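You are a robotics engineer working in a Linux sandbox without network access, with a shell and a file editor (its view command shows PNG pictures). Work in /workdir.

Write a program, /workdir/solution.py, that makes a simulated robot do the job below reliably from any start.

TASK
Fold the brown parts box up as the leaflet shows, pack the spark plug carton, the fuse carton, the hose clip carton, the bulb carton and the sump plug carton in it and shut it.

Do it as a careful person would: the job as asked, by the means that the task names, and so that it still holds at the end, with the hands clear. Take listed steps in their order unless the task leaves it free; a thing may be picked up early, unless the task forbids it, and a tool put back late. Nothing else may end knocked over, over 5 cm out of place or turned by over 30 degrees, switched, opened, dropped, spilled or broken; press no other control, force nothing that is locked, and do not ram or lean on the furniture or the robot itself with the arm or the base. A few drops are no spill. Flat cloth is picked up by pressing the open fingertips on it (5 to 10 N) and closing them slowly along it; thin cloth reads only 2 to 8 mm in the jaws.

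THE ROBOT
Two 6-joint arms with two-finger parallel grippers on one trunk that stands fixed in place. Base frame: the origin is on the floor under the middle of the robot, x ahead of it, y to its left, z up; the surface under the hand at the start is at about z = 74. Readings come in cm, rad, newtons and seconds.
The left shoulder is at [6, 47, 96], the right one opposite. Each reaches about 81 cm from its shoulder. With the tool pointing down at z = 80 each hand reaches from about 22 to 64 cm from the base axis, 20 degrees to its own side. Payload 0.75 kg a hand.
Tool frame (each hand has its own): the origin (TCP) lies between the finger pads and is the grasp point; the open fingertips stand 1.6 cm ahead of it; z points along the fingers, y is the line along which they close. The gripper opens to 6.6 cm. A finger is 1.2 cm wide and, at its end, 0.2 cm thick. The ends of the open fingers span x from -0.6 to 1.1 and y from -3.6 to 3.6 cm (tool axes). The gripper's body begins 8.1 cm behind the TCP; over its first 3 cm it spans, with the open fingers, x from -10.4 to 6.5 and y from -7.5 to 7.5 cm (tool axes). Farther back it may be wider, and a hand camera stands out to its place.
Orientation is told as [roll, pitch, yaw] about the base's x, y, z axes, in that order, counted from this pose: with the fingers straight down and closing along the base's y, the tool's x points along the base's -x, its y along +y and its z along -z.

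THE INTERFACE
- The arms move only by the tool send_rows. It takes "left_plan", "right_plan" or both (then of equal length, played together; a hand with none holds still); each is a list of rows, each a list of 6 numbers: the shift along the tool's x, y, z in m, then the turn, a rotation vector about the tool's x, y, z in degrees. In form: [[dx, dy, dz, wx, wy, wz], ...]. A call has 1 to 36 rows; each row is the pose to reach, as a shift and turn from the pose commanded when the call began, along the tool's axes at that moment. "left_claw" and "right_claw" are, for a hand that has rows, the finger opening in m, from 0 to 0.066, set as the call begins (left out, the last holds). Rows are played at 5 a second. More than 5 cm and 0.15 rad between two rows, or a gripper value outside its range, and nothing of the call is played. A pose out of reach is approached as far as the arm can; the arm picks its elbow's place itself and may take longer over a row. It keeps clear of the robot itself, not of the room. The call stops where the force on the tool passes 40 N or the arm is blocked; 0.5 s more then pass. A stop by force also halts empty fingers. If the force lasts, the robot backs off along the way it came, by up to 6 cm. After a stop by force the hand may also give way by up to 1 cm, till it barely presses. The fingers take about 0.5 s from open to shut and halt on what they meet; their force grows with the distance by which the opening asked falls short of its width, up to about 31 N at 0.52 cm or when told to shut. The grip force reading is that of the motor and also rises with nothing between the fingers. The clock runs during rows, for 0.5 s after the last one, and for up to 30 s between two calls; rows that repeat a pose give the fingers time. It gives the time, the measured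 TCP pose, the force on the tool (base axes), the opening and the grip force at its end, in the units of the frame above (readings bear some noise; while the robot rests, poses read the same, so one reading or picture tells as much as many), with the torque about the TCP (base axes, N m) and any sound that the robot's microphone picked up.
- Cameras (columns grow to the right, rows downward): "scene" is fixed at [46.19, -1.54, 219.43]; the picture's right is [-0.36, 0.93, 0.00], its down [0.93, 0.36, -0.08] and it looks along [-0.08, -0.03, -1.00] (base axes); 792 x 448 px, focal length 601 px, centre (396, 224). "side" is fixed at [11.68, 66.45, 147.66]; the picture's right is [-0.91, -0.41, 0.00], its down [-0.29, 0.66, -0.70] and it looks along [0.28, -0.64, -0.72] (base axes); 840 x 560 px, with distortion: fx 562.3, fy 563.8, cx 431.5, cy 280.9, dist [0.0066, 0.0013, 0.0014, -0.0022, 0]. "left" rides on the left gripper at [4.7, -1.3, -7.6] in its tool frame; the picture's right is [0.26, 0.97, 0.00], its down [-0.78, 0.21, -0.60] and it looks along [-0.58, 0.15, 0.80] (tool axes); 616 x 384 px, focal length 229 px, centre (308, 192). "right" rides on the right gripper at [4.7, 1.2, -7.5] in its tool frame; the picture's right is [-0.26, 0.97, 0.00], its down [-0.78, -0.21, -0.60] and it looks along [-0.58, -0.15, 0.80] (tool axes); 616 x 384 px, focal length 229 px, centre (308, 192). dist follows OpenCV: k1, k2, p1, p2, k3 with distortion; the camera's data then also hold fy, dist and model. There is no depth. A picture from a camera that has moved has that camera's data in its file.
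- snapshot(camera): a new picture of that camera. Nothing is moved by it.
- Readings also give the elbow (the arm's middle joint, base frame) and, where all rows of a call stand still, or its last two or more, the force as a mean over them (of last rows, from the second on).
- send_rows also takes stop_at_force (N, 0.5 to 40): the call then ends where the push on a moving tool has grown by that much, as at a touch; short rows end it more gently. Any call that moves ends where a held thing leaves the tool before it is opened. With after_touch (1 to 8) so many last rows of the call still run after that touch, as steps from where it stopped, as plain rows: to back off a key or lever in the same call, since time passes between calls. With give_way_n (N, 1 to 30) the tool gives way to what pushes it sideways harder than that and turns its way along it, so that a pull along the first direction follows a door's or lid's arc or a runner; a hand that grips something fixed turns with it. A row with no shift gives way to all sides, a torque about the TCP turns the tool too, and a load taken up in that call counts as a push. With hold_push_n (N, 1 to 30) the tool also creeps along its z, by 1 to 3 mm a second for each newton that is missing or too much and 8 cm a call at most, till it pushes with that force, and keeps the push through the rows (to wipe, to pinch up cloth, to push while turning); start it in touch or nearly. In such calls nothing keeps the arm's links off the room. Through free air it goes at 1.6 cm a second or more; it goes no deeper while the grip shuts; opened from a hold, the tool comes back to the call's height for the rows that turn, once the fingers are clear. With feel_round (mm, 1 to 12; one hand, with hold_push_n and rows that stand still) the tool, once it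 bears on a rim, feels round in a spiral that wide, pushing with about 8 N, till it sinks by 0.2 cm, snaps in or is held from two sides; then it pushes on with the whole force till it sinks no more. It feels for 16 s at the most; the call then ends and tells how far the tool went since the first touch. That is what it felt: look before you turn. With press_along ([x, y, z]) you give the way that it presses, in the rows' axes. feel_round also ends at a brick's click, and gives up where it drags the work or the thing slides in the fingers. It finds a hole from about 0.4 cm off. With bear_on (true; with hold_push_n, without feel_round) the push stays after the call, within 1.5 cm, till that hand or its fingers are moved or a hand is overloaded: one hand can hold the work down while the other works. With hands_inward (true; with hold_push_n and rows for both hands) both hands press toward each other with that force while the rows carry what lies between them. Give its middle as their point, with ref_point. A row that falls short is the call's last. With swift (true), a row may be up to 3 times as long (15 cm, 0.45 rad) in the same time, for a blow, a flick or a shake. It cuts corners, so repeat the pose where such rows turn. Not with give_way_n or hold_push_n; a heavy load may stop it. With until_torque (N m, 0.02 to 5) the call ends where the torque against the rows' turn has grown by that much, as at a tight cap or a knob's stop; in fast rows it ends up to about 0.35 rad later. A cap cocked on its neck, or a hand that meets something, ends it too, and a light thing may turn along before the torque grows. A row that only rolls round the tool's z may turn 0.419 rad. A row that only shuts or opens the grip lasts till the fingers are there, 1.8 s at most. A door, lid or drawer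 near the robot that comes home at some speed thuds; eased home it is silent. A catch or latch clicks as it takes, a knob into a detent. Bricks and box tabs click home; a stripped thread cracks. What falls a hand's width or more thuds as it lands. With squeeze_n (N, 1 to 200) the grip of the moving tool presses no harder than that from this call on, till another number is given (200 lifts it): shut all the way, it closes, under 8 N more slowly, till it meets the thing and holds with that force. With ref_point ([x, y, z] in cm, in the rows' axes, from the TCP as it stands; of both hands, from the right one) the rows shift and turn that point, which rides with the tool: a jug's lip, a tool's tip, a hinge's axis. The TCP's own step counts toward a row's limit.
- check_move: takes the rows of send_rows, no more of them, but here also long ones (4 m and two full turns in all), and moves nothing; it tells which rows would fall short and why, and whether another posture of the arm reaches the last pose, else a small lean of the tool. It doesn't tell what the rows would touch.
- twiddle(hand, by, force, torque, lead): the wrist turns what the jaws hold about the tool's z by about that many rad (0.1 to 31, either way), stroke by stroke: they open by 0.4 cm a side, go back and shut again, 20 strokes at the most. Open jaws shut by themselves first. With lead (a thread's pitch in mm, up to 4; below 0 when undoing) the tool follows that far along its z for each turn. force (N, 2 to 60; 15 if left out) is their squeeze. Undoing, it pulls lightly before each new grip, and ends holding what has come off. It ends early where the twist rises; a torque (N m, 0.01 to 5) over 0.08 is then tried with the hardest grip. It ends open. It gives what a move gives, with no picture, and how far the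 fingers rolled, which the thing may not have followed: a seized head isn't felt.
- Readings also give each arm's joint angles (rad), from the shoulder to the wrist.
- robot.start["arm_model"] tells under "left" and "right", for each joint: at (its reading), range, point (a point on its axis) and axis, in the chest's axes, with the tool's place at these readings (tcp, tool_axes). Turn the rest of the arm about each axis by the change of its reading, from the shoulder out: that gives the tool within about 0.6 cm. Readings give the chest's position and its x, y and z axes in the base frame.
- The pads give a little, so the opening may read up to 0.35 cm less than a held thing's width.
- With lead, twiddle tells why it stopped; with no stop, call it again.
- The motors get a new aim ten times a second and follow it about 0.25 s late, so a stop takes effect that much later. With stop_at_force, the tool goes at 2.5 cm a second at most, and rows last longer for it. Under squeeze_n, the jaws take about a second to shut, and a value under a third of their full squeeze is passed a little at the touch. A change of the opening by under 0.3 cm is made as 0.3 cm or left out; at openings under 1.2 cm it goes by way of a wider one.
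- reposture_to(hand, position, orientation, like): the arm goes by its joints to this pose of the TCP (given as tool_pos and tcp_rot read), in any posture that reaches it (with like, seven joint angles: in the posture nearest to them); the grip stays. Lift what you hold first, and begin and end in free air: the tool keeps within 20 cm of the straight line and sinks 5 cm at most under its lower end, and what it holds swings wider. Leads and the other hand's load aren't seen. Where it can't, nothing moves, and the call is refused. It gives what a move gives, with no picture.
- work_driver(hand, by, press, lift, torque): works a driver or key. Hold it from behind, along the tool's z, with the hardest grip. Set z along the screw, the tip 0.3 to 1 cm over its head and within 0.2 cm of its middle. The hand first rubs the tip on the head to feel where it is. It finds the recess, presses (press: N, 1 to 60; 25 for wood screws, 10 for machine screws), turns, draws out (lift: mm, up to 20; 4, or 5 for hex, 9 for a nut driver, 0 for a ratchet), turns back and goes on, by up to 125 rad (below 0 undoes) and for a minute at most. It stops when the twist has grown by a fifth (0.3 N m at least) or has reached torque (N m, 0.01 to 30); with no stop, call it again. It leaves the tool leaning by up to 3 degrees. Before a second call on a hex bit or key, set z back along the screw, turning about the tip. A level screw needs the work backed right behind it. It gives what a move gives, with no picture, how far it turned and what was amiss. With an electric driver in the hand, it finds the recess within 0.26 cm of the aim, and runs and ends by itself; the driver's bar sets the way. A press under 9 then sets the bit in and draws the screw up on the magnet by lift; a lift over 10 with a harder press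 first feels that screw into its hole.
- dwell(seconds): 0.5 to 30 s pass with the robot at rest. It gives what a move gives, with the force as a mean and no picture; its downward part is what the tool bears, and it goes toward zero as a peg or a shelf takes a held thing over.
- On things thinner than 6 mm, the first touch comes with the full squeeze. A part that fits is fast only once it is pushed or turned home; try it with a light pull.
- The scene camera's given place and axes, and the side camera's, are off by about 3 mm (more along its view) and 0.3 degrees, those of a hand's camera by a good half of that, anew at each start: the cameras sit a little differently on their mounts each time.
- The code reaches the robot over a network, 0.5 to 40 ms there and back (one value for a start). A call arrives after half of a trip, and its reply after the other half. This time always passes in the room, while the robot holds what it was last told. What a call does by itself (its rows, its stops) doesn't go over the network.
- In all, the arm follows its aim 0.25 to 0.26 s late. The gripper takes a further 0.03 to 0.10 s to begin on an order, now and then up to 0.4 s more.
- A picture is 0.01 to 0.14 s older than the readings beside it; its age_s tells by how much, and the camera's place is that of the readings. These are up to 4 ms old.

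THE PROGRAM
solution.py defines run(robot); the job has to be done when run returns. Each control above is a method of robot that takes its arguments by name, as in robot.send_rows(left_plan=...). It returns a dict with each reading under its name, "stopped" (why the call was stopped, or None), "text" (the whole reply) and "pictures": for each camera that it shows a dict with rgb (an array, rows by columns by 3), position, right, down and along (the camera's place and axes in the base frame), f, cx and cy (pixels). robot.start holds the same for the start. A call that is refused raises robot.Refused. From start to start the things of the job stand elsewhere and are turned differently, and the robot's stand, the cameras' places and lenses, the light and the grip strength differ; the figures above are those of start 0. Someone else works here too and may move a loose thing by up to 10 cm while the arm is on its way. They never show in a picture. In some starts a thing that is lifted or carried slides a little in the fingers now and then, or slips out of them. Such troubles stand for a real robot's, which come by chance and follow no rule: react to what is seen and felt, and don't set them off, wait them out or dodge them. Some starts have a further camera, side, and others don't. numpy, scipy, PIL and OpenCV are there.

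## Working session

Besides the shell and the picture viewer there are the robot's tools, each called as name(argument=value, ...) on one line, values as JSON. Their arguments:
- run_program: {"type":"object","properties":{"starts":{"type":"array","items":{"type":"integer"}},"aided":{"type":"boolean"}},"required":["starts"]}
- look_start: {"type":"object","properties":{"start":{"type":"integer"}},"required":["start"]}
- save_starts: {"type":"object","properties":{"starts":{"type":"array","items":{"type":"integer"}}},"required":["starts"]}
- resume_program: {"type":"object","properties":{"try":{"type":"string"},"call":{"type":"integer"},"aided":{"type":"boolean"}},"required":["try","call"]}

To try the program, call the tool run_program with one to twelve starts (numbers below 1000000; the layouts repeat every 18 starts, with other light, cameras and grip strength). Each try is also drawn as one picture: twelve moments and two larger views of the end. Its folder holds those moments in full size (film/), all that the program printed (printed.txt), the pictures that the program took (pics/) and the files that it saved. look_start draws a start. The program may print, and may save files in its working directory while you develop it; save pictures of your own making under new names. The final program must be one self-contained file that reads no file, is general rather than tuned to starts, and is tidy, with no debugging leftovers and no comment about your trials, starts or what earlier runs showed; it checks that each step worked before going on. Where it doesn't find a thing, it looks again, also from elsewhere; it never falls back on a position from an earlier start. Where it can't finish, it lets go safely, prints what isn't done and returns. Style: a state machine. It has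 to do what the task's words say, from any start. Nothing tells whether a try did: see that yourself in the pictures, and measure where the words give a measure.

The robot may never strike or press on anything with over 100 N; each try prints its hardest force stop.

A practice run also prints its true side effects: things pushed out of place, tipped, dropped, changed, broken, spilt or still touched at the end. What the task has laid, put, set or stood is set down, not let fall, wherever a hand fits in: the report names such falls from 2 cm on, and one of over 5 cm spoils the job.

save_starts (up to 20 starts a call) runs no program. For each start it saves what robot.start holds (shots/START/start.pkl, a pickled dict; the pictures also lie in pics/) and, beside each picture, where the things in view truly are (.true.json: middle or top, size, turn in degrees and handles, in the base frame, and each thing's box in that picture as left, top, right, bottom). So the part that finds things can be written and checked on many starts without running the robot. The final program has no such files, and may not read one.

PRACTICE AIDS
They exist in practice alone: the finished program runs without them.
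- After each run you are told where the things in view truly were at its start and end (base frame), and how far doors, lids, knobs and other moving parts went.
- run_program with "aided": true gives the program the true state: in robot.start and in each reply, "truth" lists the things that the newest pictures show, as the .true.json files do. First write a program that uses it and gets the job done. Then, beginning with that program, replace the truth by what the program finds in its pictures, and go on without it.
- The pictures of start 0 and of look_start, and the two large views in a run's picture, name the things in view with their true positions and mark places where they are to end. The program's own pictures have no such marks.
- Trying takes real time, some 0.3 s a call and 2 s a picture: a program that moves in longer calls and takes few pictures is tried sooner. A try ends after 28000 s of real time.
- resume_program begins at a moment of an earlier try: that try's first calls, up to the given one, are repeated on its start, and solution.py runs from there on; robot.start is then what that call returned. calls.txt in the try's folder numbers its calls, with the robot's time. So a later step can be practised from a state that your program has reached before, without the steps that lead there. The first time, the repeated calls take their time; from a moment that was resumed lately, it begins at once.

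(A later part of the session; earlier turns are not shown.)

```bash
cd /workdir/runs; for s in 19 28 20 35; do echo == $s; grep -h "clamp_front\|latch_front" 074_start$s/trace.txt | head -28 | cut -c1-230; done
```

```text
== 19
341 563 front_wall/clamp_front l rows 6 goal [ 5.77 -6.7   4.38] off [0.12 0.3  0.1 ] F [ 2.03 -1.16  2.3 ] push [ 0.  0. -2.] gap 2.48 || [0.14 0.13] 0 90.4 7.9 140.5 89.9 89.9 foot -4.61 1.70
345 564 front_wall/clamp_front l rows 3 goal [ 5.74 -6.17  3.87] off [-0.07  0.07 -0.04] F [ 1.02 -0.68  3.6 ] push [ 0.  0. -3.] gap 3.3 || [0.14 0.13] 0 90.5 8.0 140.9 90.0 90.0 foot -4.64 1.67
349 566 front_wall/clamp_front l rows 4 goal [ 5.74 -6.32  3.27] off [-0.05 -0.09  0.18] F [ 2.33 -1.15 10.9 ] push [ 0.  0. -3.] gap 2.31 || [0.14 0.13] 0 90.6 25.6 134.4 90.1 90.1 foot -5.35 1.18
353 569 front_wall/clamp_front l rows 10 goal [ 5.74 -6.72  2.57] off [-0.1  -0.33  0.5 ] F [ 6.77 -7.75 16.1 ] push [ 0.  0. -2.] gap 0.89 || [0.14 0.13] 0 90.5 58.0 121.3 90.0 90.0 foot -6.78 0.64
357 570 front_wall/clamp_front l rows 3 goal [ 5.77 -7.05  2.58] off [-0.13 -0.23  0.41] F [ 1.52 -1.07  9.  ] push [ 0.  0. -6.] gap 0.82 || [0.14 0.13] 0 90.5 58.4 121.0 90.0 90.0 foot -6.78 0.63
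358 572 front_wall/latch_front r rows 3 goal [-0.26  3.27  1.79] off [ 0.09 -0.09 -0.06] F [2.35 2.25 5.1 ] push [0. 0. 0.] gap 0.0
359 574 front_wall/latch_front r rows 11 goal [-5.93 -3.59  2.48] off [ 0.11  0.14 -0.12] F [2.14 2.95 1.5 ] push [0. 0. 0.] gap 0.99
360 576 front_wall/latch_front r rows 8 goal [-5.93 -5.14  2.28] off [ 0.36 -0.2  -0.08] F [3.82 8.19 1.6 ] push [ 0. -2.  0.] gap 0.96
361 578 front_wall/latch_front r rows 4 goal [-5.93 -5.14  1.93] off [ 0.38 -0.52  0.23] F [-1.68  8.07  3.9 ] push [-0. -5. -2.] gap 0.96
362 579 front_wall/latch_front r rows 3 goal [-5.93 -5.14  1.93] off [ 0.82 -0.74 -0.17] F [-1.46  2.57 10.4 ] push [ -0.  -5. -11.] gap 0.56
363 580 front_wall/latch_front l rows 3 goal [ 5.77 -7.05  2.58] off [-0.37 -0.3   0.43] F [ 0.6  -0.09 -0.5 ] push [0. 0. 0.] gap 2.21
364 582 front_wall/latch_front l rows 4 goal [ 8.76 -7.05  9.99] off [-0.14 -0.03  0.02] F [-1.84  1.96 -1.2 ] push [0. 0. 0.] gap 2.21
365 585 front_wall/latch_front l rows 12 goal [ 4.25 -7.26  7.99] off [ 0.07 -0.09 -0.11] F [ 0.5  -0.19  0.7 ] push [0. 0. 0.] gap 0.0
366 586 front_wall/latch_front l rows 6 goal [ 4.25 -7.26  6.49] off [ 0.05 -0.01  0.29] F [ 5.47 -7.58 15.  ] push [ 0.  0. -5.] gap 0.0
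367 588 front_wall/latch_front l rows 4 goal [ 4.25 -7.26  6.34] off [0.01 0.01 0.37] F [ 5.02 -5.29 23.2 ] push [  0.     0.   -15.74] gap 0.0
368 589 front_wall/latch_front l rows 4 goal [ 4.25 -7.26  6.34] off [0.02 0.03 0.35] F [ 4.03 -5.81 29.1 ] push [  0.     0.   -21.51] gap 0.0
369 591 front_wall/latch_front l rows 4 goal [ 4.25 -7.26  6.34] off [0.02 0.03 0.35] F [ 2.37 -3.35 29.8 ] push [  0.     0.   -23.04] gap 0.0
370 592 front_wall/latch_front l rows 4 goal [ 4.25 -7.26  6.34] off [0.01 0.02 0.34] F [ 1.77 -3.36 29.8 ] push [  0.     0.   -24.48] gap 0.0
371 594 front_wall/latch_front r rows 6 goal [-5.93 -5.14  3.08] off [ 0.83 -0.25 -1.27] F [ -9.55  -6.91 -10.4 ] push [ 0. -4.  0.] gap 0.49
373 598 front_wall/latch_front r rows 6 goal [-5.93 -3.59  3.28] off [ 0.12 -0.13 -0.03] F [-2.92 -3.86 -1.2 ] push [0. 0. 0.] gap 0.86
374 599 front_wall/latch_front r rows 3 goal [-5.11  0.5   7.59] off [-0.05 -0.25 -0.11] F [-2.25 -2.25 -1.8 ] push [0. 0. 0.] gap 0.86
375 600 front_wall/latch_front r rows 4 goal [-5.11  0.5  15.59] off [-0.1  -0.16 -0.15] F [-0.71  0.38 -1.2 ] push [0. 0. 0.] gap 0.86
377 605 front_wall/latch_front l rows 3 goal [ 4.25 -7.26  6.34] off [-0.02  0.49  0.23] F [0.  0.  0.6] push [0. 0. 0.] gap 0.0
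378 606 front_wall/latch_front l rows 2 goal [ 4.25 -7.26 11.34] off [0.08 0.22 0.11] F [-1.62  0.96 -1.4 ] push [0. 0. 0.] gap 0.0
417 662 front_wall/clamp_front l rows 6 goal [ 5.77 -6.7   4.38] off [-0.16 -0.18  0.25] F [0.27 1.01 1.6 ] push [ 0.  0. -2.] gap 2.57 || [0.13 0.14] -0 87.7 37.7 111.9 89.5 89.5 foot -4.45 1.65
421 664 front_wall/clamp_front l rows 2 goal [ 5.77 -6.7   4.38] off [ 0.13 -0.19 -0.2 ] F [-1.02  0.67  2.3 ] push [ 0.  0. -2.] gap 2.57 || [0.13 0.14] -0 88.4 40.3 114.2 89.6 89.6 foot -4.79 1.38
421 664 front_wall/clamp_front r rows 2 goal [-0.25  3.3   1.79] off [-0.03 -0.   -0.1 ] F [-2.52 -2.68 18.4 ] push [  0.   0. -22.] gap 0.0 || [0.13 0.14] -0 88.4 40.3 114.2 89.6 89.6 foot -4.79 1.38
425 665 front_wall/clamp_front l rows 3 goal [ 5.77 -6.7   4.38] off [ 0.22  0.14 -0.25] F [ 1.96 -2.04  2.  ] push [ 0.  0. -2.] gap 2.57 || [0.13 0.14] -0 88.4 40.6 114.1 89.6 89.6 foot -4.80 1.37
== 28
272 466 front_wall/clamp_front l rows 6 goal [ 5.77 -6.7   4.38] off [0.36 0.53 0.13] F [0.91 0.39 2.8 ] push [ 0.  0. -2.] gap 2.58 || [-0.54  0.01] 0 90.4 7.9 140.6 89.9 89.9 foot -4.61 1.70
276 468 front_wall/clamp_front l rows 3 goal [ 5.74 -6.17  3.87] off [0.34 0.35 0.03] F [ 0.19 -0.6   3.3 ] push [ 0.  0. -3.] gap 3.31 || [-0.54  0.01] 0 90.5 8.3 140.7 90.0 89.9 foot -4.65 1.67
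280 469 front_wall/clamp_front l rows 4 goal [ 5.74 -6.32  3.27] off [0.33 0.28 0.41] F [ 0.8  -0.21  9.4 ] push [ 0.  0. -3.] gap 2.38 || [-0.54  0.01] 0 90.5 20.0 136.7 90.1 90.0 foot -5.13 1.32
284 472 front_wall/clamp_front l rows 10 goal [ 5.74 -6.72  2.57] off [0.26 0.08 0.6 ] F [ 5.81 -5.89 18.5 ] push [ 0.  0. -2.] gap 0.9 || [-0.54  0.11] 0 90.5 58.1 121.3 90.0 90.0 foot -6.78 0.63
288 473 front_wall/clamp_front l rows 3 goal [ 5.77 -7.05  2.58] off [0.28 0.21 0.5 ] F [1.91 0.57 9.3 ] push [ 0.  0. -6.] gap 0.81 || [-0.54  0.11] 0 90.5 58.4 121.0 90.0 90.0 foot -6.78 0.63
289 474 front_wall/latch_front r rows 3 goal [-0.3   3.26  1.79] off [-0.17  0.06 -0.09] F [1.84 2.77 1.8 ] push [0. 0. 0.] gap 0.0
290 477 front_wall/latch_front r rows 11 goal [-5.93 -3.59  2.48] off [-0.    0.47 -0.47] F [1.64 2.67 1.4 ] push [0. 0. 0.] gap 0.99
291 479 front_wall/latch_front r rows 8 goal [-5.93 -5.14  2.28] off [ 0.14 -0.19 -0.01] F [2.71 7.06 1.9 ] push [-0. -2.  0.] gap 0.96
292 480 front_wall/latch_front r rows 4 goal [-5.93 -5.14  1.93] off [ 0.19 -0.35  0.15] F [0.52 7.49 4.2 ] push [ 0. -5. -2.] gap 0.96
293 482 front_wall/latch_front r rows 3 goal [-5.93 -5.14  1.93] off [ 0.55 -0.57 -0.29] F [-0.82  5.01  9.6 ] push [  0.  -5. -11.] gap 0.52
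294 483 front_wall/latch_front l rows 3 goal [ 5.77 -7.05  2.58] off [-0.05 -0.02  0.51] F [ 0.1 -0.3  0.5] push [0. 0. 0.] gap 2.23
295 485 front_wall/latch_front l rows 4 goal [ 8.76 -7.05  9.99] off [-0.1  -0.18  0.02] F [-1.58  1.53 -1.  ] push [0. 0. 0.] gap 2.23
296 488 front_wall/latch_front l rows 12 goal [ 4.25 -7.26  7.99] off [ 0.25 -0.19 -0.07] F [ 2.39 -0.84  0.9 ] push [0. 0. 0.] gap 0.0
297 489 front_wall/latch_front l rows 6 goal [ 4.25 -7.26  6.49] off [0.11 0.04 0.15] F [ 5.57 -8.39 13.1 ] push [ 0.  0. -5.] gap 0.0
298 491 front_wall/latch_front l rows 4 goal [ 4.25 -7.26  6.34] off [0.05 0.05 0.32] F [ 5.05 -9.38 26.5 ] push [  0.     0.   -16.61] gap 0.0
299 492 front_wall/latch_front l rows 4 goal [ 4.25 -7.26  6.34] off [0.02 0.09 0.32] F [ 4.49 -7.07 27.8 ] push [  0.     0.   -19.19] gap 0.0
300 493 front_wall/latch_front l rows 4 goal [ 4.25 -7.26  6.34] off [0.04 0.14 0.3 ] F [ 5.26 -8.59 28.8 ] push [  0.     0.   -21.41] gap 0.0
301 495 front_wall/latch_front r rows 6 goal [-5.93 -5.14  3.08] off [ 0.64 -0.22 -1.31] F [-8.16 -3.77 -8.1 ] push [-0. -4.  0.] gap 0.46
303 499 front_wall/latch_front r rows 6 goal [-5.93 -3.59  3.28] off [-0.32  0.04 -0.13] F [-3.94 -2.44 -1.5 ] push [0. 0. 0.] gap 0.84
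304 500 front_wall/latch_front r rows 3 goal [-5.11  0.5   7.59] off [-0.1  -0.41 -0.1 ] F [-2.34 -2.56 -2.6 ] push [0. 0. 0.] gap 0.84
305 502 front_wall/latch_front r rows 4 goal [-5.11  0.5  15.59] off [-0.05  0.06 -0.17] F [-0.1  0.2 -2.2] push [0. 0. 0.] gap 0.84
307 507 front_wall/latch_front l rows 3 goal [ 4.25 -7.26  6.34] off [-0.11  0.66  0.38] F [-0.01 -0.9   2.3 ] push [0. 0. 0.] gap 0.0
308 508 front_wall/latch_front l rows 2 goal [ 4.25 -7.26 11.34] off [ 0.19  0.53 -0.18] F [-1.3   0.02 -2.4 ] push [0. 0. 0.] gap 0.0
393 637 front_wall/clamp_front l rows 6 goal [ 5.77 -6.7   4.38] off [ 0.31  0.19 -0.2 ] F [ 2.41 -0.45  2.1 ] push [ 0.  0. -2.] gap 2.61 || [-0.47 -0.24] 0 88.5 40.7 114.7 89.6 89.6 foot -4.85 1.33
397 638 front_wall/clamp_front l rows 3 goal [ 5.74 -6.17  3.87] off [ 0.19 -0.04 -0.33] F [ 0.53 -1.39  2.1 ] push [ 0.  0. -3.] gap 3.33 || [-0.47 -0.24] 0 88.4 41.1 113.9 89.6 89.6 foot -4.82 1.35
401 640 front_wall/clamp_front l rows 4 goal [ 5.74 -6.32  3.27] off [ 0.17 -0.09 -0.17] F [-1.   -0.22  2.8 ] push [ 0.  0. -3.] gap 2.06 || [-0.47 -0.24] 0 90.0 44.0 122.2 89.6 89.6 foot -5.71 0.92
405 642 front_wall/clamp_front l rows 10 goal [ 5.74 -6.72  2.57] off [ 0.08 -0.22  0.26] F [ 5.4  -4.79 17.1 ] push [ 0.  0. -2.] gap 0.9 || [-0.57 -0.24] 0 90.5 58.7 120.7 90.0 90.0 foot -6.78 0.63
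409 644 front_wall/clamp_front l rows 3 goal [ 5.77 -7.05  2.58] off [ 0.11 -0.03  0.23] F [-0.64  1.69  8.  ] push [ 0.  0. -6.] gap 0.81 || [-0.57 -0.24] 0 90.5 58.8 120.6 89.9 89.9 foot -6.78 0.63
== 20
233 421 front_wall/clamp_front l rows 6 goal [ 5.77 -6.7   4.38] off [ 0.08  0.38 -0.02] F [1.   0.39 4.3 ] push [ 0.  0. -2.] gap 2.6 || [-0.03  0.08] 0 90.5 9.2 140.2 90.0 89.9 foot -4.67 1.65
237 422 front_wall/clamp_front l rows 3 goal [ 5.74 -6.17  3.87] off [-0.    0.19 -0.11] F [ 1.29 -1.11  3.4 ] push [ 0.  0. -3.] gap 3.34 || [-0.03  0.08] 0 90.5 9.6 140.2 90.0 90.0 foot -4.69 1.63
241 424 front_wall/clamp_front l rows 4 goal [ 5.74 -6.32  3.27] off [-0.01  0.1   0.16] F [ 3.87 -2.94 11.6 ] push [ 0.  0. -3.] gap 2.37 || [-0.03  0.08] 0 90.5 24.3 134.8 90.1 90.1 foot -5.29 1.22
245 427 front_wall/clamp_front l rows 10 goal [ 5.74 -6.72  2.57] off [-0.02 -0.11  0.24] F [ 6.93 -6.57 14.6 ] push [ 0.  0. -2.] gap 1.07 || [-0.03  0.08] 0 90.6 53.9 124.1 90.0 90.0 foot -6.68 0.68
249 429 front_wall/clamp_front l rows 3 goal [ 5.77 -7.05  2.58] off [-0.05  0.02  0.17] F [1.3  0.09 8.4 ] push [ 0.  0. -6.] gap 0.84 || [-0.03  0.08] 0 90.5 58.0 121.3 90.0 90.0 foot -6.78 0.64
250 430 front_wall/latch_front r rows 3 goal [-0.28  3.26  1.79] off [-0.09 -0.05 -0.09] F [-1.11 -0.79  0.3 ] push [0. 0. 0.] gap 0.0
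251 433 front_wall/latch_front r rows 11 goal [-5.93 -3.59  2.48] off [ 0.05  0.05 -0.06] F [2.22 2.18 1.7 ] push [0. 0. 0.] gap 1.01
252 435 front_wall/latch_front r rows 8 goal [-5.93 -5.14  2.28] off [ 0.33 -0.36  0.13] F [3.97 7.06 2.6 ] push [ 0. -2.  0.] gap 0.97
253 436 front_wall/latch_front r rows 4 goal [-5.93 -5.14  1.93] off [ 0.36 -0.65  0.56] F [-0.43  6.9   2.9 ] push [ 0. -5. -2.] gap 0.94
254 437 front_wall/latch_front r rows 3 goal [-5.93 -5.14  1.93] off [ 0.55 -0.56 -0.09] F [-2.87  2.73 10.8 ] push [  0.  -5. -11.] gap 0.88
255 438 front_wall/latch_front l rows 3 goal [ 5.77 -7.05  2.58] off [-0.29 -0.22  0.15] F [ 0.31  0.6  -0.9 ] push [0. 0. 0.] gap 2.25
256 440 front_wall/latch_front l rows 4 goal [ 8.76 -7.05  9.99] off [ 0.    0.02 -0.2 ] F [-1.58  2.32 -0.7 ] push [0. 0. 0.] gap 2.25
257 443 front_wall/latch_front l rows 12 goal [ 4.25 -7.26  7.99] off [ 0.07 -0.05 -0.2 ] F [ 1.19 -0.71  2.3 ] push [0. 0. 0.] gap 0.0
258 445 front_wall/latch_front l rows 6 goal [ 4.25 -7.26  6.49] off [ 0.05 -0.04  0.18] F [ 4.43 -7.05 13.6 ] push [ 0.  0. -5.] gap 0.0
259 446 front_wall/latch_front l rows 4 goal [ 4.25 -7.26  6.34] off [0.08 0.04 0.25] F [ 3.35 -4.74 23.3 ] push [  0.     0.   -17.04] gap 0.0
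260 447 front_wall/latch_front l rows 4 goal [ 4.25 -7.26  6.34] off [0.08 0.04 0.25] F [ 1.76 -3.52 30.8 ] push [  0.     0.   -23.03] gap 0.0
261 449 front_wall/latch_front r rows 6 goal [-5.93 -5.14  3.08] off [ 1.05 -0.66 -0.47] F [-5.31 -1.24 -4.8 ] push [ 0. -4.  0.] gap 0.92
263 453 front_wall/latch_front r rows 6 goal [-5.93 -3.59  3.28] off [-0.07  0.04  0.05] F [-2.73 -3.07 -2.6 ] push [0. 0. 0.] gap 1.01
264 454 front_wall/latch_front r rows 3 goal [-5.11  0.5   7.59] off [-0.07  0.09 -0.13] F [-2.92 -1.67 -1.4 ] push [0. 0. 0.] gap 1.01
265 456 front_wall/latch_front r rows 4 goal [-5.11  0.5  15.59] off [-0.12  0.28 -0.07] F [ 0.91  1.19 -1.5 ] push [0. 0. 0.] gap 1.01
267 460 front_wall/latch_front l rows 3 goal [ 4.25 -7.26  6.34] off [-0.1   0.21  0.21] F [ 1.19 -0.51  0.8 ] push [0. 0. 0.] gap 0.0
268 462 front_wall/latch_front l rows 2 goal [ 4.25 -7.26 11.34] off [ 0.13  0.05 -0.05] F [-1.19  0.61 -2.1 ] push [0. 0. 0.] gap 0.0
320 534 front_wall/clamp_front l rows 6 goal [ 5.77 -6.7   4.38] off [-0.19  0.01  0.38] F [1.01 0.37 0.8 ] push [ 0.  0. -2.] gap 2.46 || [-0.01  0.13] -0 87.4 41.9 107.5 89.5 89.5 foot -4.40 1.64
324 535 front_wall/clamp_front l rows 2 goal [ 5.77 -6.7   4.38] off [-0.06  0.14  0.22] F [ 0.69 -0.52  1.2 ] push [ 0.  0. -2.] gap 2.44 || [-0.01  0.13] -0 87.8 45.5 106.9 89.5 89.5 foot -4.59 1.45
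324 535 front_wall/clamp_front r rows 2 goal [-0.25  3.3   1.79] off [ 0.03 -0.04 -0.15] F [-3.55 -5.71 19.8 ] push [  0.   0. -22.] gap 0.0 || [-0.01  0.13] -0 87.8 45.5 106.9 89.5 89.5 foot -4.59 1.45
328 536 front_wall/clamp_front l rows 3 goal [ 5.77 -6.7   4.38] off [ 0.25  0.02 -0.04] F [-0.02 -0.6   2.4 ] push [ 0.  0. -2.] gap 2.44 || [-0.01  0.13] -0 88.7 47.9 111.0 89.6 89.6 foot -5.08 1.14
332 538 front_wall/clamp_front l rows 3 goal [ 5.74 -6.17  3.87] off [ 0.26 -0.03 -0.29] F [ 0.95 -2.13  2.5 ] push [ 0.  0. -3.] gap 3.36 || [-0.01  0.13] -0 88.2 48.0 107.8 89.6 89.6 foot -4.83 1.27
336 539 front_wall/clamp_front l rows 4 goal [ 5.74 -6.32  3.27] off [ 0.23 -0.07 -0.26] F [-0.38  0.91  3.  ] push [ 0.  0. -3.] gap 2.21 || [-0.01  0.13] -0 89.5 50.1 115.6 ? 89.6 foot -5.63 0.89
== 35
244 429 front_wall/clamp_front r rows 6 goal [ 5.77 -6.7   4.38] off [ 0.28  0.19 -0.23] F [ 1.88 -1.33  2.6 ] push [ 0.  0. -2.] gap 2.54 || [ 0.12 -0.51] -0 90.4 7.9 140.8 90.0 90.0 foot -4.63 1.69
248 430 front_wall/clamp_front r rows 3 goal [ 5.74 -6.17  3.87] off [ 0.21  0.   -0.25] F [ 1.29 -0.82  2.8 ] push [ 0.  0. -3.] gap 3.35 || [ 0.12 -0.51] -0 90.4 7.7 140.5 89.9 89.9 foot -4.59 1.71
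252 432 front_wall/clamp_front r rows 4 goal [ 5.74 -6.32  3.27] off [ 0.16 -0.15  0.04] F [ 4.34 -3.97 12.2 ] push [ 0.  0. -3.] gap 2.41 || [ 0.12 -0.51] -0 90.6 22.6 135.6 90.1 90.1 foot -5.23 1.25
256 435 front_wall/clamp_front r rows 10 goal [ 5.74 -6.72  2.57] off [ 0.16 -0.35  0.16] F [ 6.21 -5.8  13.6 ] push [ 0.  0. -2.] gap 1.2 || [ 0.12 -0.51] -0 90.6 51.8 124.2 90.0 90.0 foot -6.52 0.70
260 437 front_wall/clamp_front r rows 3 goal [ 5.74 -6.42  2.79] off [ 0.22 -0.33 -0.35] F [ 3.01 -5.45  3.9 ] push [0. 0. 0.] gap 1.86 || [ 0.12 -0.51] -0 90.5 42.8 126.4 90.1 90.0 foot -5.98 0.86
264 439 front_wall/clamp_front r rows 9 goal [ 5.74 -6.72  2.57] off [ 0.18 -0.42 -0.22] F [ 2.47 -2.14  7.3 ] push [ 0.  0. -2.] gap 0.94 || [ 0.13 -0.41] -0 90.5 57.9 121.5 90.0 90.0 foot -6.79 0.64
268 440 front_wall/clamp_front r rows 3 goal [ 5.77 -7.05  2.58] off [ 0.14 -0.23 -0.21] F [-1.16  2.52  3.  ] push [ 0.  0. -6.] gap 0.82 || [ 0.13 -0.41] -0 90.5 58.3 121.1 90.0 90.0 foot -6.78 0.63
269 442 front_wall/latch_front l rows 3 goal [-0.26  3.28  1.79] off [-0.01  0.04 -0.02] F [3.25 3.05 3.5 ] push [0. 0. 0.] gap 0.0
270 444 front_wall/latch_front l rows 11 goal [-5.93 -3.59  2.48] off [ 0.24  0.18 -0.34] F [2.43 1.76 2.2 ] push [0. 0. 0.] gap 1.0
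271 446 front_wall/latch_front l rows 8 goal [-5.93 -5.14  2.28] off [ 0.45 -0.45  0.04] F [3.71 6.74 3.  ] push [-0. -2.  0.] gap 0.96
272 448 front_wall/latch_front l rows 4 goal [-5.93 -5.14  1.93] off [ 0.52 -0.83  0.37] F [-0.48  7.71  2.7 ] push [ 0. -5. -2.] gap 0.95
273 449 front_wall/latch_front l rows 3 goal [-5.93 -5.14  1.93] off [ 0.6  -0.77 -0.01] F [-2.76  2.84 10.  ] push [  0.  -5. -11.] gap 0.9
274 450 front_wall/latch_front r rows 3 goal [ 5.77 -7.05  2.58] off [-0.1  -0.6  -0.22] F [-1.   -0.08 -0.5 ] push [0. 0. 0.] gap 2.24
275 451 front_wall/latch_front r rows 4 goal [ 8.76 -7.05  9.99] off [ 0.09 -0.25 -0.39] F [-1.86  2.23 -1.7 ] push [0. 0. 0.] gap 2.24
276 454 front_wall/latch_front r rows 12 goal [ 4.25 -7.26  7.99] off [ 0.18 -0.22 -0.3 ] F [ 1.7  -0.03  1.  ] push [0. 0. 0.] gap 0.0
277 456 front_wall/latch_front r rows 6 goal [ 4.25 -7.26  6.49] off [ 0.13 -0.13  0.07] F [ 4.3  -6.07 12.2 ] push [ 0.  0. -5.] gap 0.0
278 457 front_wall/latch_front r rows 4 goal [ 4.25 -7.26  6.34] off [0.1  0.03 0.  ] F [ 2.52 -5.04 24.2 ] push [  0.     0.   -18.28] gap 0.0
279 459 front_wall/latch_front r rows 4 goal [ 4.25 -7.26  6.34] off [ 0.13  0.02 -0.01] F [ 2.46 -2.34 27.5 ] push [  0.     0.   -23.65] gap 0.0
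280 460 front_wall/latch_front r rows 4 goal [ 4.25 -7.26  6.34] off [ 0.09 -0.01 -0.05] F [ 1.22  0.98 28.2 ] push [  0.     0.   -26.87] gap 0.0
281 461 front_wall/latch_front r rows 4 goal [ 4.25 -7.26  6.34] off [ 0.17  0.07 -0.1 ] F [ 0.2  0.1 29.7] push [  0.     0.   -29.68] gap 0.0
282 463 front_wall/latch_front l rows 6 goal [-5.93 -5.14  3.08] off [ 1.47 -0.8  -0.79] F [-3.68  1.46 -3.6 ] push [-0. -4.  0.] gap 0.94
284 467 front_wall/latch_front l rows 6 goal [-5.93 -3.59  3.28] off [ 0.09 -0.16  0.01] F [-3.94 -2.54 -2.  ] push [0. 0. 0.] gap 1.0
285 468 front_wall/latch_front l rows 3 goal [-5.11  0.5   7.59] off [-0.09 -0.22  0.09] F [-3.44 -2.45 -0.9 ] push [0. 0. 0.] gap 1.0
286 470 front_wall/latch_front l rows 4 goal [-5.11  0.5  15.59] off [-0.   -0.01 -0.  ] F [ 0.1 -0.  -2. ] push [0. 0. 0.] gap 1.0
288 474 front_wall/latch_front r rows 3 goal [ 4.25 -7.26  6.34] off [ 0.03  0.22 -0.08] F [ 0.28 -1.4   1.4 ] push [0. 0. 0.] gap 0.0
289 475 front_wall/latch_front r rows 2 goal [ 4.25 -7.26 11.34] off [ 0.19  0.16 -0.02] F [-1.28  1.12 -1.4 ] push [0. 0. 0.] gap 0.0
```

```bash
cd /workdir/runs; for d in 069_* 072_*; do echo "== $d clamp: $(grep -c clamp_front $d/trace.txt) first: $(grep clamp_front $d/trace.txt | head -1 | sed 's/.*||//')  last: $(grep clamp_front $d/trace.txt | tail -1 | sed 's/.*gap//')"; done;  for d in 074_*; do echo "== $d  last: $(grep -B1 latch_front $d/trace.txt | grep clamp_front | head -1 | sed 's/.*gap//')"; done
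```

```text
== 069_start18 clamp: 7 first:  [-0.18  0.33] -1 89.4 21.2 129.5 89.8 89.6 foot -4.66 1.60  last:  0.81 || [-0.28  0.33] -2 90.5 58.4 121.0 90.0 90.0 foot -6.78 0.63
== 069_start19 clamp: 5 first:  [0.19 0.16] 0 89.9 15.5 134.8 89.6 89.6 foot -4.68 1.62  last:  0.82 || [0.19 0.16] 0 90.5 58.8 120.7 90.0 90.0 foot -6.79 0.63
== 069_start20 clamp: 7 first:  [-0.07  0.27] 0 89.9 16.9 134.4 89.6 89.6 foot -4.74 1.57  last:  0.84 || [-0.17  0.27] 0 90.5 58.5 120.9 90.0 90.0 foot -6.78 0.63
== 069_start21 clamp: 7 first:  [ 0.31 -0.04] -0 89.0 96.6 55.4 89.6 89.6 foot -4.33 0.86  last:  0.83 || [ 0.31 -0.04] -0 89.9 71.2 108.9 89.6 89.6 foot -6.79 0.50
== 069_start22 clamp: 5 first:  [0.37 0.79] -0 89.2 24.8 126.8 89.6 89.6 foot -4.70 1.56  last:  0.83 || [0.27 0.79] -0 90.5 58.9 120.5 90.0 90.0 foot -6.78 0.63
== 069_start23 clamp: 5 first:  [-0.03  0.37] 0 90.0 8.3 138.8 89.6 89.6 foot -4.51 1.78  last:  0.8 || [-0.03  0.37] 0 90.5 58.2 121.2 90.0 90.0 foot -6.78 0.63
== 069_start25 clamp: 7 first:  [-0.03  0.5 ] 1 90.0 17.3 134.1 89.6 89.6 foot -4.74 1.56  last:  0.82 || [-0.03  0.5 ] 1 90.5 58.3 121.1 90.0 90.0 foot -6.78 0.63
== 069_start26 clamp: 5 first:  [0.3  0.07] -0 89.7 11.2 136.0 89.6 89.6 foot -4.50 1.79  last:  0.82 || [0.3  0.17] -0 90.5 58.0 121.4 90.0 90.0 foot -6.78 0.64
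== 069_start27 clamp: 5 first:  [-0.05  0.03] 0 90.5 10.9 139.5 89.9 90.0 foot -4.72 1.60  last:  0.82 || [-0.05  0.03] 0 90.5 58.4 121.0 90.0 90.0 foot -6.78 0.63
== 069_start28 clamp: 5 first:  [-0.53 -0.21] 0 90.2 10.2 138.5 89.7 89.7 foot -4.61 1.69  last:  0.81 || [-0.53 -0.21] 0 90.5 58.6 120.8 90.0 90.0 foot -6.78 0.63
== 069_start31 clamp: 7 first:  [-0.24  0.07] 0 90.2 20.9 133.8 89.7 89.7 foot -4.96 1.40  last:  0.82 || [-0.24 -0.03] 0 90.5 58.4 121.0 90.0 90.0 foot -6.78 0.63
== 069_start35 clamp: 27 first:  [ 0.08 -0.35] 0 89.1 97.2 58.5 89.6 89.6 foot -4.63 0.70  last:  0.85 || [ 0.11 -0.18] 0 89.9 72.8 107.4 89.6 89.6 foot -6.79 0.48
== 072_start19 clamp: 9 first:  [0.2  0.07] 0 90.5 98.4 46.2 90.0 90.0 foot -3.74 1.10  last:  0.82 || [0.1  0.17] 0 90.0 70.3 109.8 89.6 89.6 foot -6.79 0.51
== 072_start22 clamp: 5 first:  [0.33 0.66] -0 90.3 9.5 138.9 89.8 89.8 foot -4.59 1.70  last:  0.82 || [0.33 0.76] -0 90.5 58.6 120.8 90.0 90.0 foot -6.78 0.63
== 072_start23 clamp: 5 first:  [-0.05  0.16] 0 90.2 8.2 139.2 89.7 89.7 foot -4.53 1.76  last:  0.8 || [-0.05  0.26] 0 90.5 58.3 121.1 90.0 90.0 foot -6.78 0.63
== 072_start24 clamp: 5 first:  [0.21 0.74] -1 90.1 8.0 139.4 89.7 89.7 foot -4.54 1.76  last:  0.8 || [0.21 0.64] -1 90.5 58.3 121.1 90.0 90.0 foot -6.78 0.63
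== 072_start29 clamp: 7 first:  [-0.36  0.35] 0 89.0 15.2 131.1 89.5 89.6 foot -4.40 1.86  last:  0.81 || [-0.36  0.35] 0 90.5 58.1 121.3 90.0 90.0 foot -6.78 0.63
== 072_start30 clamp: 5 first:  [0.37 0.06] 0 90.4 8.0 140.4 89.9 89.9 foot -4.61 1.70  last:  0.83 || [0.37 0.06] 0 90.5 58.0 121.4 90.0 90.0 foot -6.78 0.64
== 072_start31 clamp: 5 first:  [-0.43 10.3 ] -22 ? ? ? ? ?  last:  0.82 || [-0.43 10.3 ] -22 ? ? ? ? ?
== 072_start32 clamp: 5 first:  [0.5  0.51] -0 90.3 9.4 139.6 89.8 89.9 foot -4.64 1.67  last:  0.81 || [0.5  0.51] -0 90.5 58.3 121.1 90.0 90.0 foot -6.78 0.63
== 072_start33 clamp: 7 first:  [ 0.58 -0.06] -0 90.4 98.0 50.5 89.9 89.9 foot -4.04 0.92  last:  0.84 || [ 0.58 -0.06] -0 89.8 76.2 104.1 89.6 89.6 foot -6.79 0.44
== 072_start34 clamp: 5 first:  [-0.05  0.05] 1 89.2 17.6 130.6 89.6 89.6 foot -4.51 1.74  last:  0.81 || [-0.05  0.05] 1 90.5 58.3 121.1 90.0 90.0 foot -6.78 0.63
== 072_start35 clamp: 25 first:  [ 0.03 -0.33] -0 90.5 98.3 48.4 90.0 90.0 foot -3.90 1.00  last:  0.85 || [-0.06 -0.22] -0 89.9 71.9 108.3 89.6 89.6 foot -6.79 0.49
== 072_start36 clamp: 9 first:  [-0.27  0.44] -0 89.8 96.6 52.4 89.6 89.6 foot -4.08 0.95  last:  0.82 || [-0.37  0.44] -1 90.0 69.9 110.2 89.6 89.6 foot -6.79 0.51
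== 074_start19  last:  0.82 || [0.14 0.13] 0 90.5 58.4 121.0 90.0 90.0 foot -6.78 0.63
== 074_start20  last:  0.84 || [-0.03  0.08] 0 90.5 58.0 121.3 90.0 90.0 foot -6.78 0.64
== 074_start21  last:  0.81 || [ 0.18 -0.09] -1 90.5 58.4 121.0 90.0 90.0 foot -6.78 0.63
== 074_start22  last:  0.82 || [0.3  0.74] -0 90.5 58.7 120.7 90.0 90.0 foot -6.78 0.63
== 074_start23  last:  0.8 || [0.06 0.23] -0 90.5 58.1 121.3 90.0 90.0 foot -6.78 0.63
== 074_start25  last:  0.82 || [-0.    0.48] -0 90.5 58.2 121.2 90.0 90.0 foot -6.78 0.63
== 074_start26  last:  0.82 || [0.3  0.18] -0 90.5 58.3 121.0 90.0 90.0 foot -6.77 0.63
== 074_start27  last:  0.8 || [-0.18  0.05] 1 90.5 58.4 121.1 90.0 90.0 foot -6.79 0.63
== 074_start28  last:  0.81 || [-0.54  0.11] 0 90.5 58.4 121.0 90.0 90.0 foot -6.78 0.63
== 074_start31  last:  0.82 || [-0.25  0.1 ] 1 90.5 58.6 120.8 90.0 90.0 foot -6.78 0.63
== 074_start33  last:  0.81 || [0.61 0.04] 0 90.5 58.2 121.2 90.0 90.0 foot -6.78 0.63
== 074_start35  last:  0.82 || [ 0.13 -0.41] -0 90.5 58.3 121.1 90.0 90.0 foot -6.78 0.63
```

```bash
cd /workdir/runs; for s in 33 22 36; do echo == $s; grep -h "latch_front" 072_start$s/trace.txt | head -19 | cut -c1-200 | sed 's/front_wall\/latch_front//'; done; grep -n "click" 072_start22/out.txt 074_start35/out.txt 074_start19/out.txt 074_start28/out.txt 074_start20/out.txt
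```

```text
== 33
333 533  r rows 3 goal [-0.23  3.27  1.79] off [ 0.08 -0.09 -0.03] F [-0.01 -0.7  -0.1 ] push [0. 0. 0.] gap 0.0
334 536  r rows 11 goal [-5.93 -3.89  2.18] off [ 0.2   0.21 -0.14] F [2.75 2.75 0.9 ] push [0. 0. 0.] gap 0.0
335 538  r rows 8 goal [-5.93 -5.49  1.98] off [ 0.22 -0.22 -0.25] F [3.31 6.04 1.4 ] push [ 0. -2.  0.] gap 0.0
336 540  r rows 4 goal [-5.93 -5.49  1.63] off [ 0.23 -0.58  0.1 ] F [-0.04  8.7   4.7 ] push [ 0. -5. -2.] gap 0.0
337 541  r rows 3 goal [-5.93 -5.49  1.63] off [ 0.2  -0.61  0.04] F [ 1.31 11.68 15.6 ] push [  0.  -5. -11.] gap 0.0
338 542  l rows 3 goal [ 5.77 -7.05  2.58] off [-0.01 -0.44  0.28] F [ 0.09 -0.5   0.  ] push [0. 0. 0.] gap 2.25
339 543  l rows 4 goal [ 8.76 -7.05  9.99] off [ 0.18 -0.41 -0.28] F [-1.35  2.52 -1.4 ] push [0. 0. 0.] gap 2.25
340 546  l rows 12 goal [ 4.25 -7.26  7.99] off [-0.05 -0.29 -0.24] F [ 0.88 -1.22  1.9 ] push [0. 0. 0.] gap 0.0
341 548  l rows 6 goal [ 4.25 -7.26  6.49] off [ 0.19 -0.13  0.08] F [ 3.78 -6.67 10.  ] push [ 0.  0. -5.] gap 0.0
342 549  l rows 4 goal [ 4.25 -7.26  6.34] off [ 0.2  -0.12  0.21] F [ 3.66 -7.67 25.8 ] push [  0.     0.   -19.55] gap 0.0
343 551  l rows 4 goal [ 4.25 -7.26  6.34] off [ 0.15 -0.09  0.24] F [ 4.69 -5.99 31.1 ] push [  0.     0.   -23.18] gap 0.0
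344 552  r rows 6 goal [-5.93 -5.49  2.78] off [ 0.49 -0.27 -1.29] F [-10.11  -6.12  -9.9 ] push [ 0. -4.  0.] gap 0.0
346 557  r rows 6 goal [-5.93 -3.89  2.98] off [ 0.57 -0.24 -1.39] F [-6.88 -9.98 -9.5 ] push [0. 0. 0.] gap 0.0
347 558  r rows 3 goal [-5.11  0.2   7.29] off [ 1.53 -0.79 -5.6 ] F [ 1.61  0.67 -0.3 ] push [0. 0. 0.] gap 0.0
== 22
277 458  r rows 3 goal [-0.27  3.3   1.79] off [ 0.18 -0.05 -0.13] F [-1.    0.08  1.3 ] push [0. 0. 0.] gap 0.0
278 461  r rows 11 goal [-5.93 -3.89  2.18] off [ 0.39  0.16 -0.44] F [2.73 4.44 0.9 ] push [0. 0. 0.] gap 0.0
279 463  r rows 8 goal [-5.93 -5.49  1.98] off [ 0.36 -0.17 -0.09] F [3.08 7.25 1.7 ] push [ 0. -2.  0.] gap 0.0
280 465  r rows 4 goal [-5.93 -5.49  1.63] off [ 0.38 -0.47  0.08] F [2.46 8.44 2.7 ] push [-0. -5. -2.] gap 0.0
281 466  r rows 3 goal [-5.93 -5.49  1.63] off [ 0.49 -0.47 -0.14] F [ 0.46  8.81 12.3 ] push [ -0.  -5. -11.] gap 0.0
282 467  l rows 3 goal [ 5.77 -7.05  2.58] off [-0.1  -0.12  0.29] F [0.39 0.61 0.3 ] push [0. 0. 0.] gap 2.23
283 468  l rows 4 goal [ 8.76 -7.05  9.99] off [-0.09 -0.01  0.03] F [-0.84  2.39 -1.2 ] push [0. 0. 0.] gap 2.23
284 471  l rows 12 goal [ 4.25 -7.26  7.99] off [ 0.06 -0.02 -0.09] F [ 0.93 -1.69  0.5 ] push [0. 0. 0.] gap 0.0
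285 473  l rows 6 goal [ 4.25 -7.26  6.49] off [0.16 0.04 0.25] F [ 5.73 -8.21 15.4 ] push [ 0.  0. -5.] gap 0.0
286 474  l rows 4 goal [ 4.25 -7.26  6.34] off [0.18 0.13 0.33] F [ 3.05 -3.25 20.7 ] push [  0.     0.   -15.22] gap 0.0
287 476  l rows 4 goal [ 4.25 -7.26  6.34] off [0.15 0.15 0.24] F [ 1.52 -1.48 30.8 ] push [  0.     0.   -23.34] gap 0.0
288 477  r rows 6 goal [-5.93 -5.49  2.78] off [ 1.12 -0.62 -0.59] F [-2.82  1.25 -3.2 ] push [ 0. -4.  0.] gap 0.0
290 482  r rows 6 goal [-5.93 -3.89  2.98] off [ 0.14 -0.13  0.04] F [-3.44 -3.86 -3.1 ] push [0. 0. 0.] gap 0.0
291 483  r rows 3 goal [-5.11  0.2   7.29] off [-0.1 -0.1  0. ] F [-3.66 -2.66 -2.  ] push [0. 0. 0.] gap 0.0
292 484  r rows 4 goal [-5.11  0.2  15.29] off [ 0.05 -0.07 -0.2 ] F [ 0.51 -0.49 -1.8 ] push [0. 0. 0.] gap 0.0
294 489  l rows 3 goal [ 4.25 -7.26  6.34] off [-0.04  0.4   0.15] F [-0.51  0.89  0.5 ] push [0. 0. 0.] gap 0.0
295 490  l rows 2 goal [ 4.25 -7.26 11.34] off [0.27 0.34 0.03] F [-2.23  1.66 -1.4 ] push [0. 0. 0.] gap 0.0
== 36
373 577  r rows 3 goal [-0.21  3.39  1.79] off [-0.08 -0.06 -0.07] F [ 0.4 -0.2  1.8] push [0. 0. 0.] gap 0.0
374 580  r rows 11 goal [-5.93 -3.89  2.18] off [ 0.15  0.09 -0.52] F [2.42 3.79 1.8 ] push [0. 0. 0.] gap 0.0
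375 582  r rows 8 goal [-5.93 -5.49  1.98] off [ 0.53 -0.33 -0.18] F [4.04 7.68 1.9 ] push [ 0. -2.  0.] gap 0.0
376 583  r rows 4 goal [-5.93 -5.49  1.63] off [ 0.44 -0.54  0.1 ] F [2.85 7.78 1.8 ] push [-0. -5. -2.] gap 0.0
377 584  r rows 3 goal [-5.93 -5.49  1.63] off [ 0.55 -0.58 -0.07] F [-1.97  4.41  9.6 ] push [ -0.  -5. -11.] gap 0.0
378 586  l rows 3 goal [ 5.77 -7.05  2.58] off [-0.29 -0.16  0.37] F [ 0.1  0.2 -0.9] push [0. 0. 0.] gap 2.21
379 587  l rows 4 goal [ 8.76 -7.05  9.99] off [-0.1  -0.1  -0.16] F [-0.99  2.11 -1.1 ] push [0. 0. 0.] gap 2.21
380 590  l rows 12 goal [ 4.25 -7.26  7.99] off [ 0.05 -0.   -0.06] F [ 0.89 -1.21  1.9 ] push [0. 0. 0.] gap 0.0
381 592  l rows 6 goal [ 4.25 -7.26  6.49] off [0.26 0.05 0.04] F [ 4.86 -6.43 11.6 ] push [ 0.  0. -5.] gap 0.0
382 593  l rows 4 goal [ 4.25 -7.26  6.34] off [ 0.28  0.16 -0.04] F [ 2.29 -2.01 22.1 ] push [  0.     0.   -18.41] gap 0.0
383 594  l rows 4 goal [ 4.25 -7.26  6.34] off [ 0.25  0.18 -0.01] F [ 1.79 -1.91 29.9 ] push [  0.     0.   -25.67] gap 0.0
384 596  l rows 4 goal [ 4.25 -7.26  6.34] off [ 0.26  0.18 -0.01] F [ 1.3  -0.71 30.2 ] push [  0.     0.   -27.16] gap 0.0
385 597  l rows 4 goal [ 4.25 -7.26  6.34] off [ 0.26  0.2  -0.  ] F [ 2.7  -0.12 32.1 ] push [  0.     0.   -28.49] gap 0.0
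386 599  r rows 6 goal [-5.93 -5.49  2.78] off [ 1.01 -0.6  -0.5 ] F [-4.7   0.03 -0.1 ] push [ 0. -4.  0.] gap 0.0
388 603  r rows 6 goal [-5.93 -3.89  2.98] off [-0.18  0.01  0.26] F [-4.32 -3.67 -1.8 ] push [0. 0. 0.] gap 0.0
389 604  r rows 3 goal [-5.11  0.2   7.29] off [-0.34  0.    0.13] F [-2.82 -2.58 -1.6 ] push [0. 0. 0.] gap 0.0
390 606  r rows 4 goal [-5.11  0.2  15.29] off [-0.15  0.08 -0.24] F [ 0.6 -0.3 -1.8] push [0. 0. 0.] gap 0.0
392 610  l rows 3 goal [ 4.25 -7.26  6.34] off [0.02 0.31 0.11] F [0.1 0.6 2.1] push [0. 0. 0.] gap 0.0
393 611  l rows 2 goal [ 4.25 -7.26 11.34] off [ 0.18  0.2  -0.16] F [-1.19  1.11 -0.2 ] push [0. 0. 0.] gap 0.0
072_start22/out.txt:57:   !! call 287 heard: click, click
074_start35/out.txt:52:   !! call 278 heard: click, click
074_start20/out.txt:69:   !! call 358 heard: click, click
```

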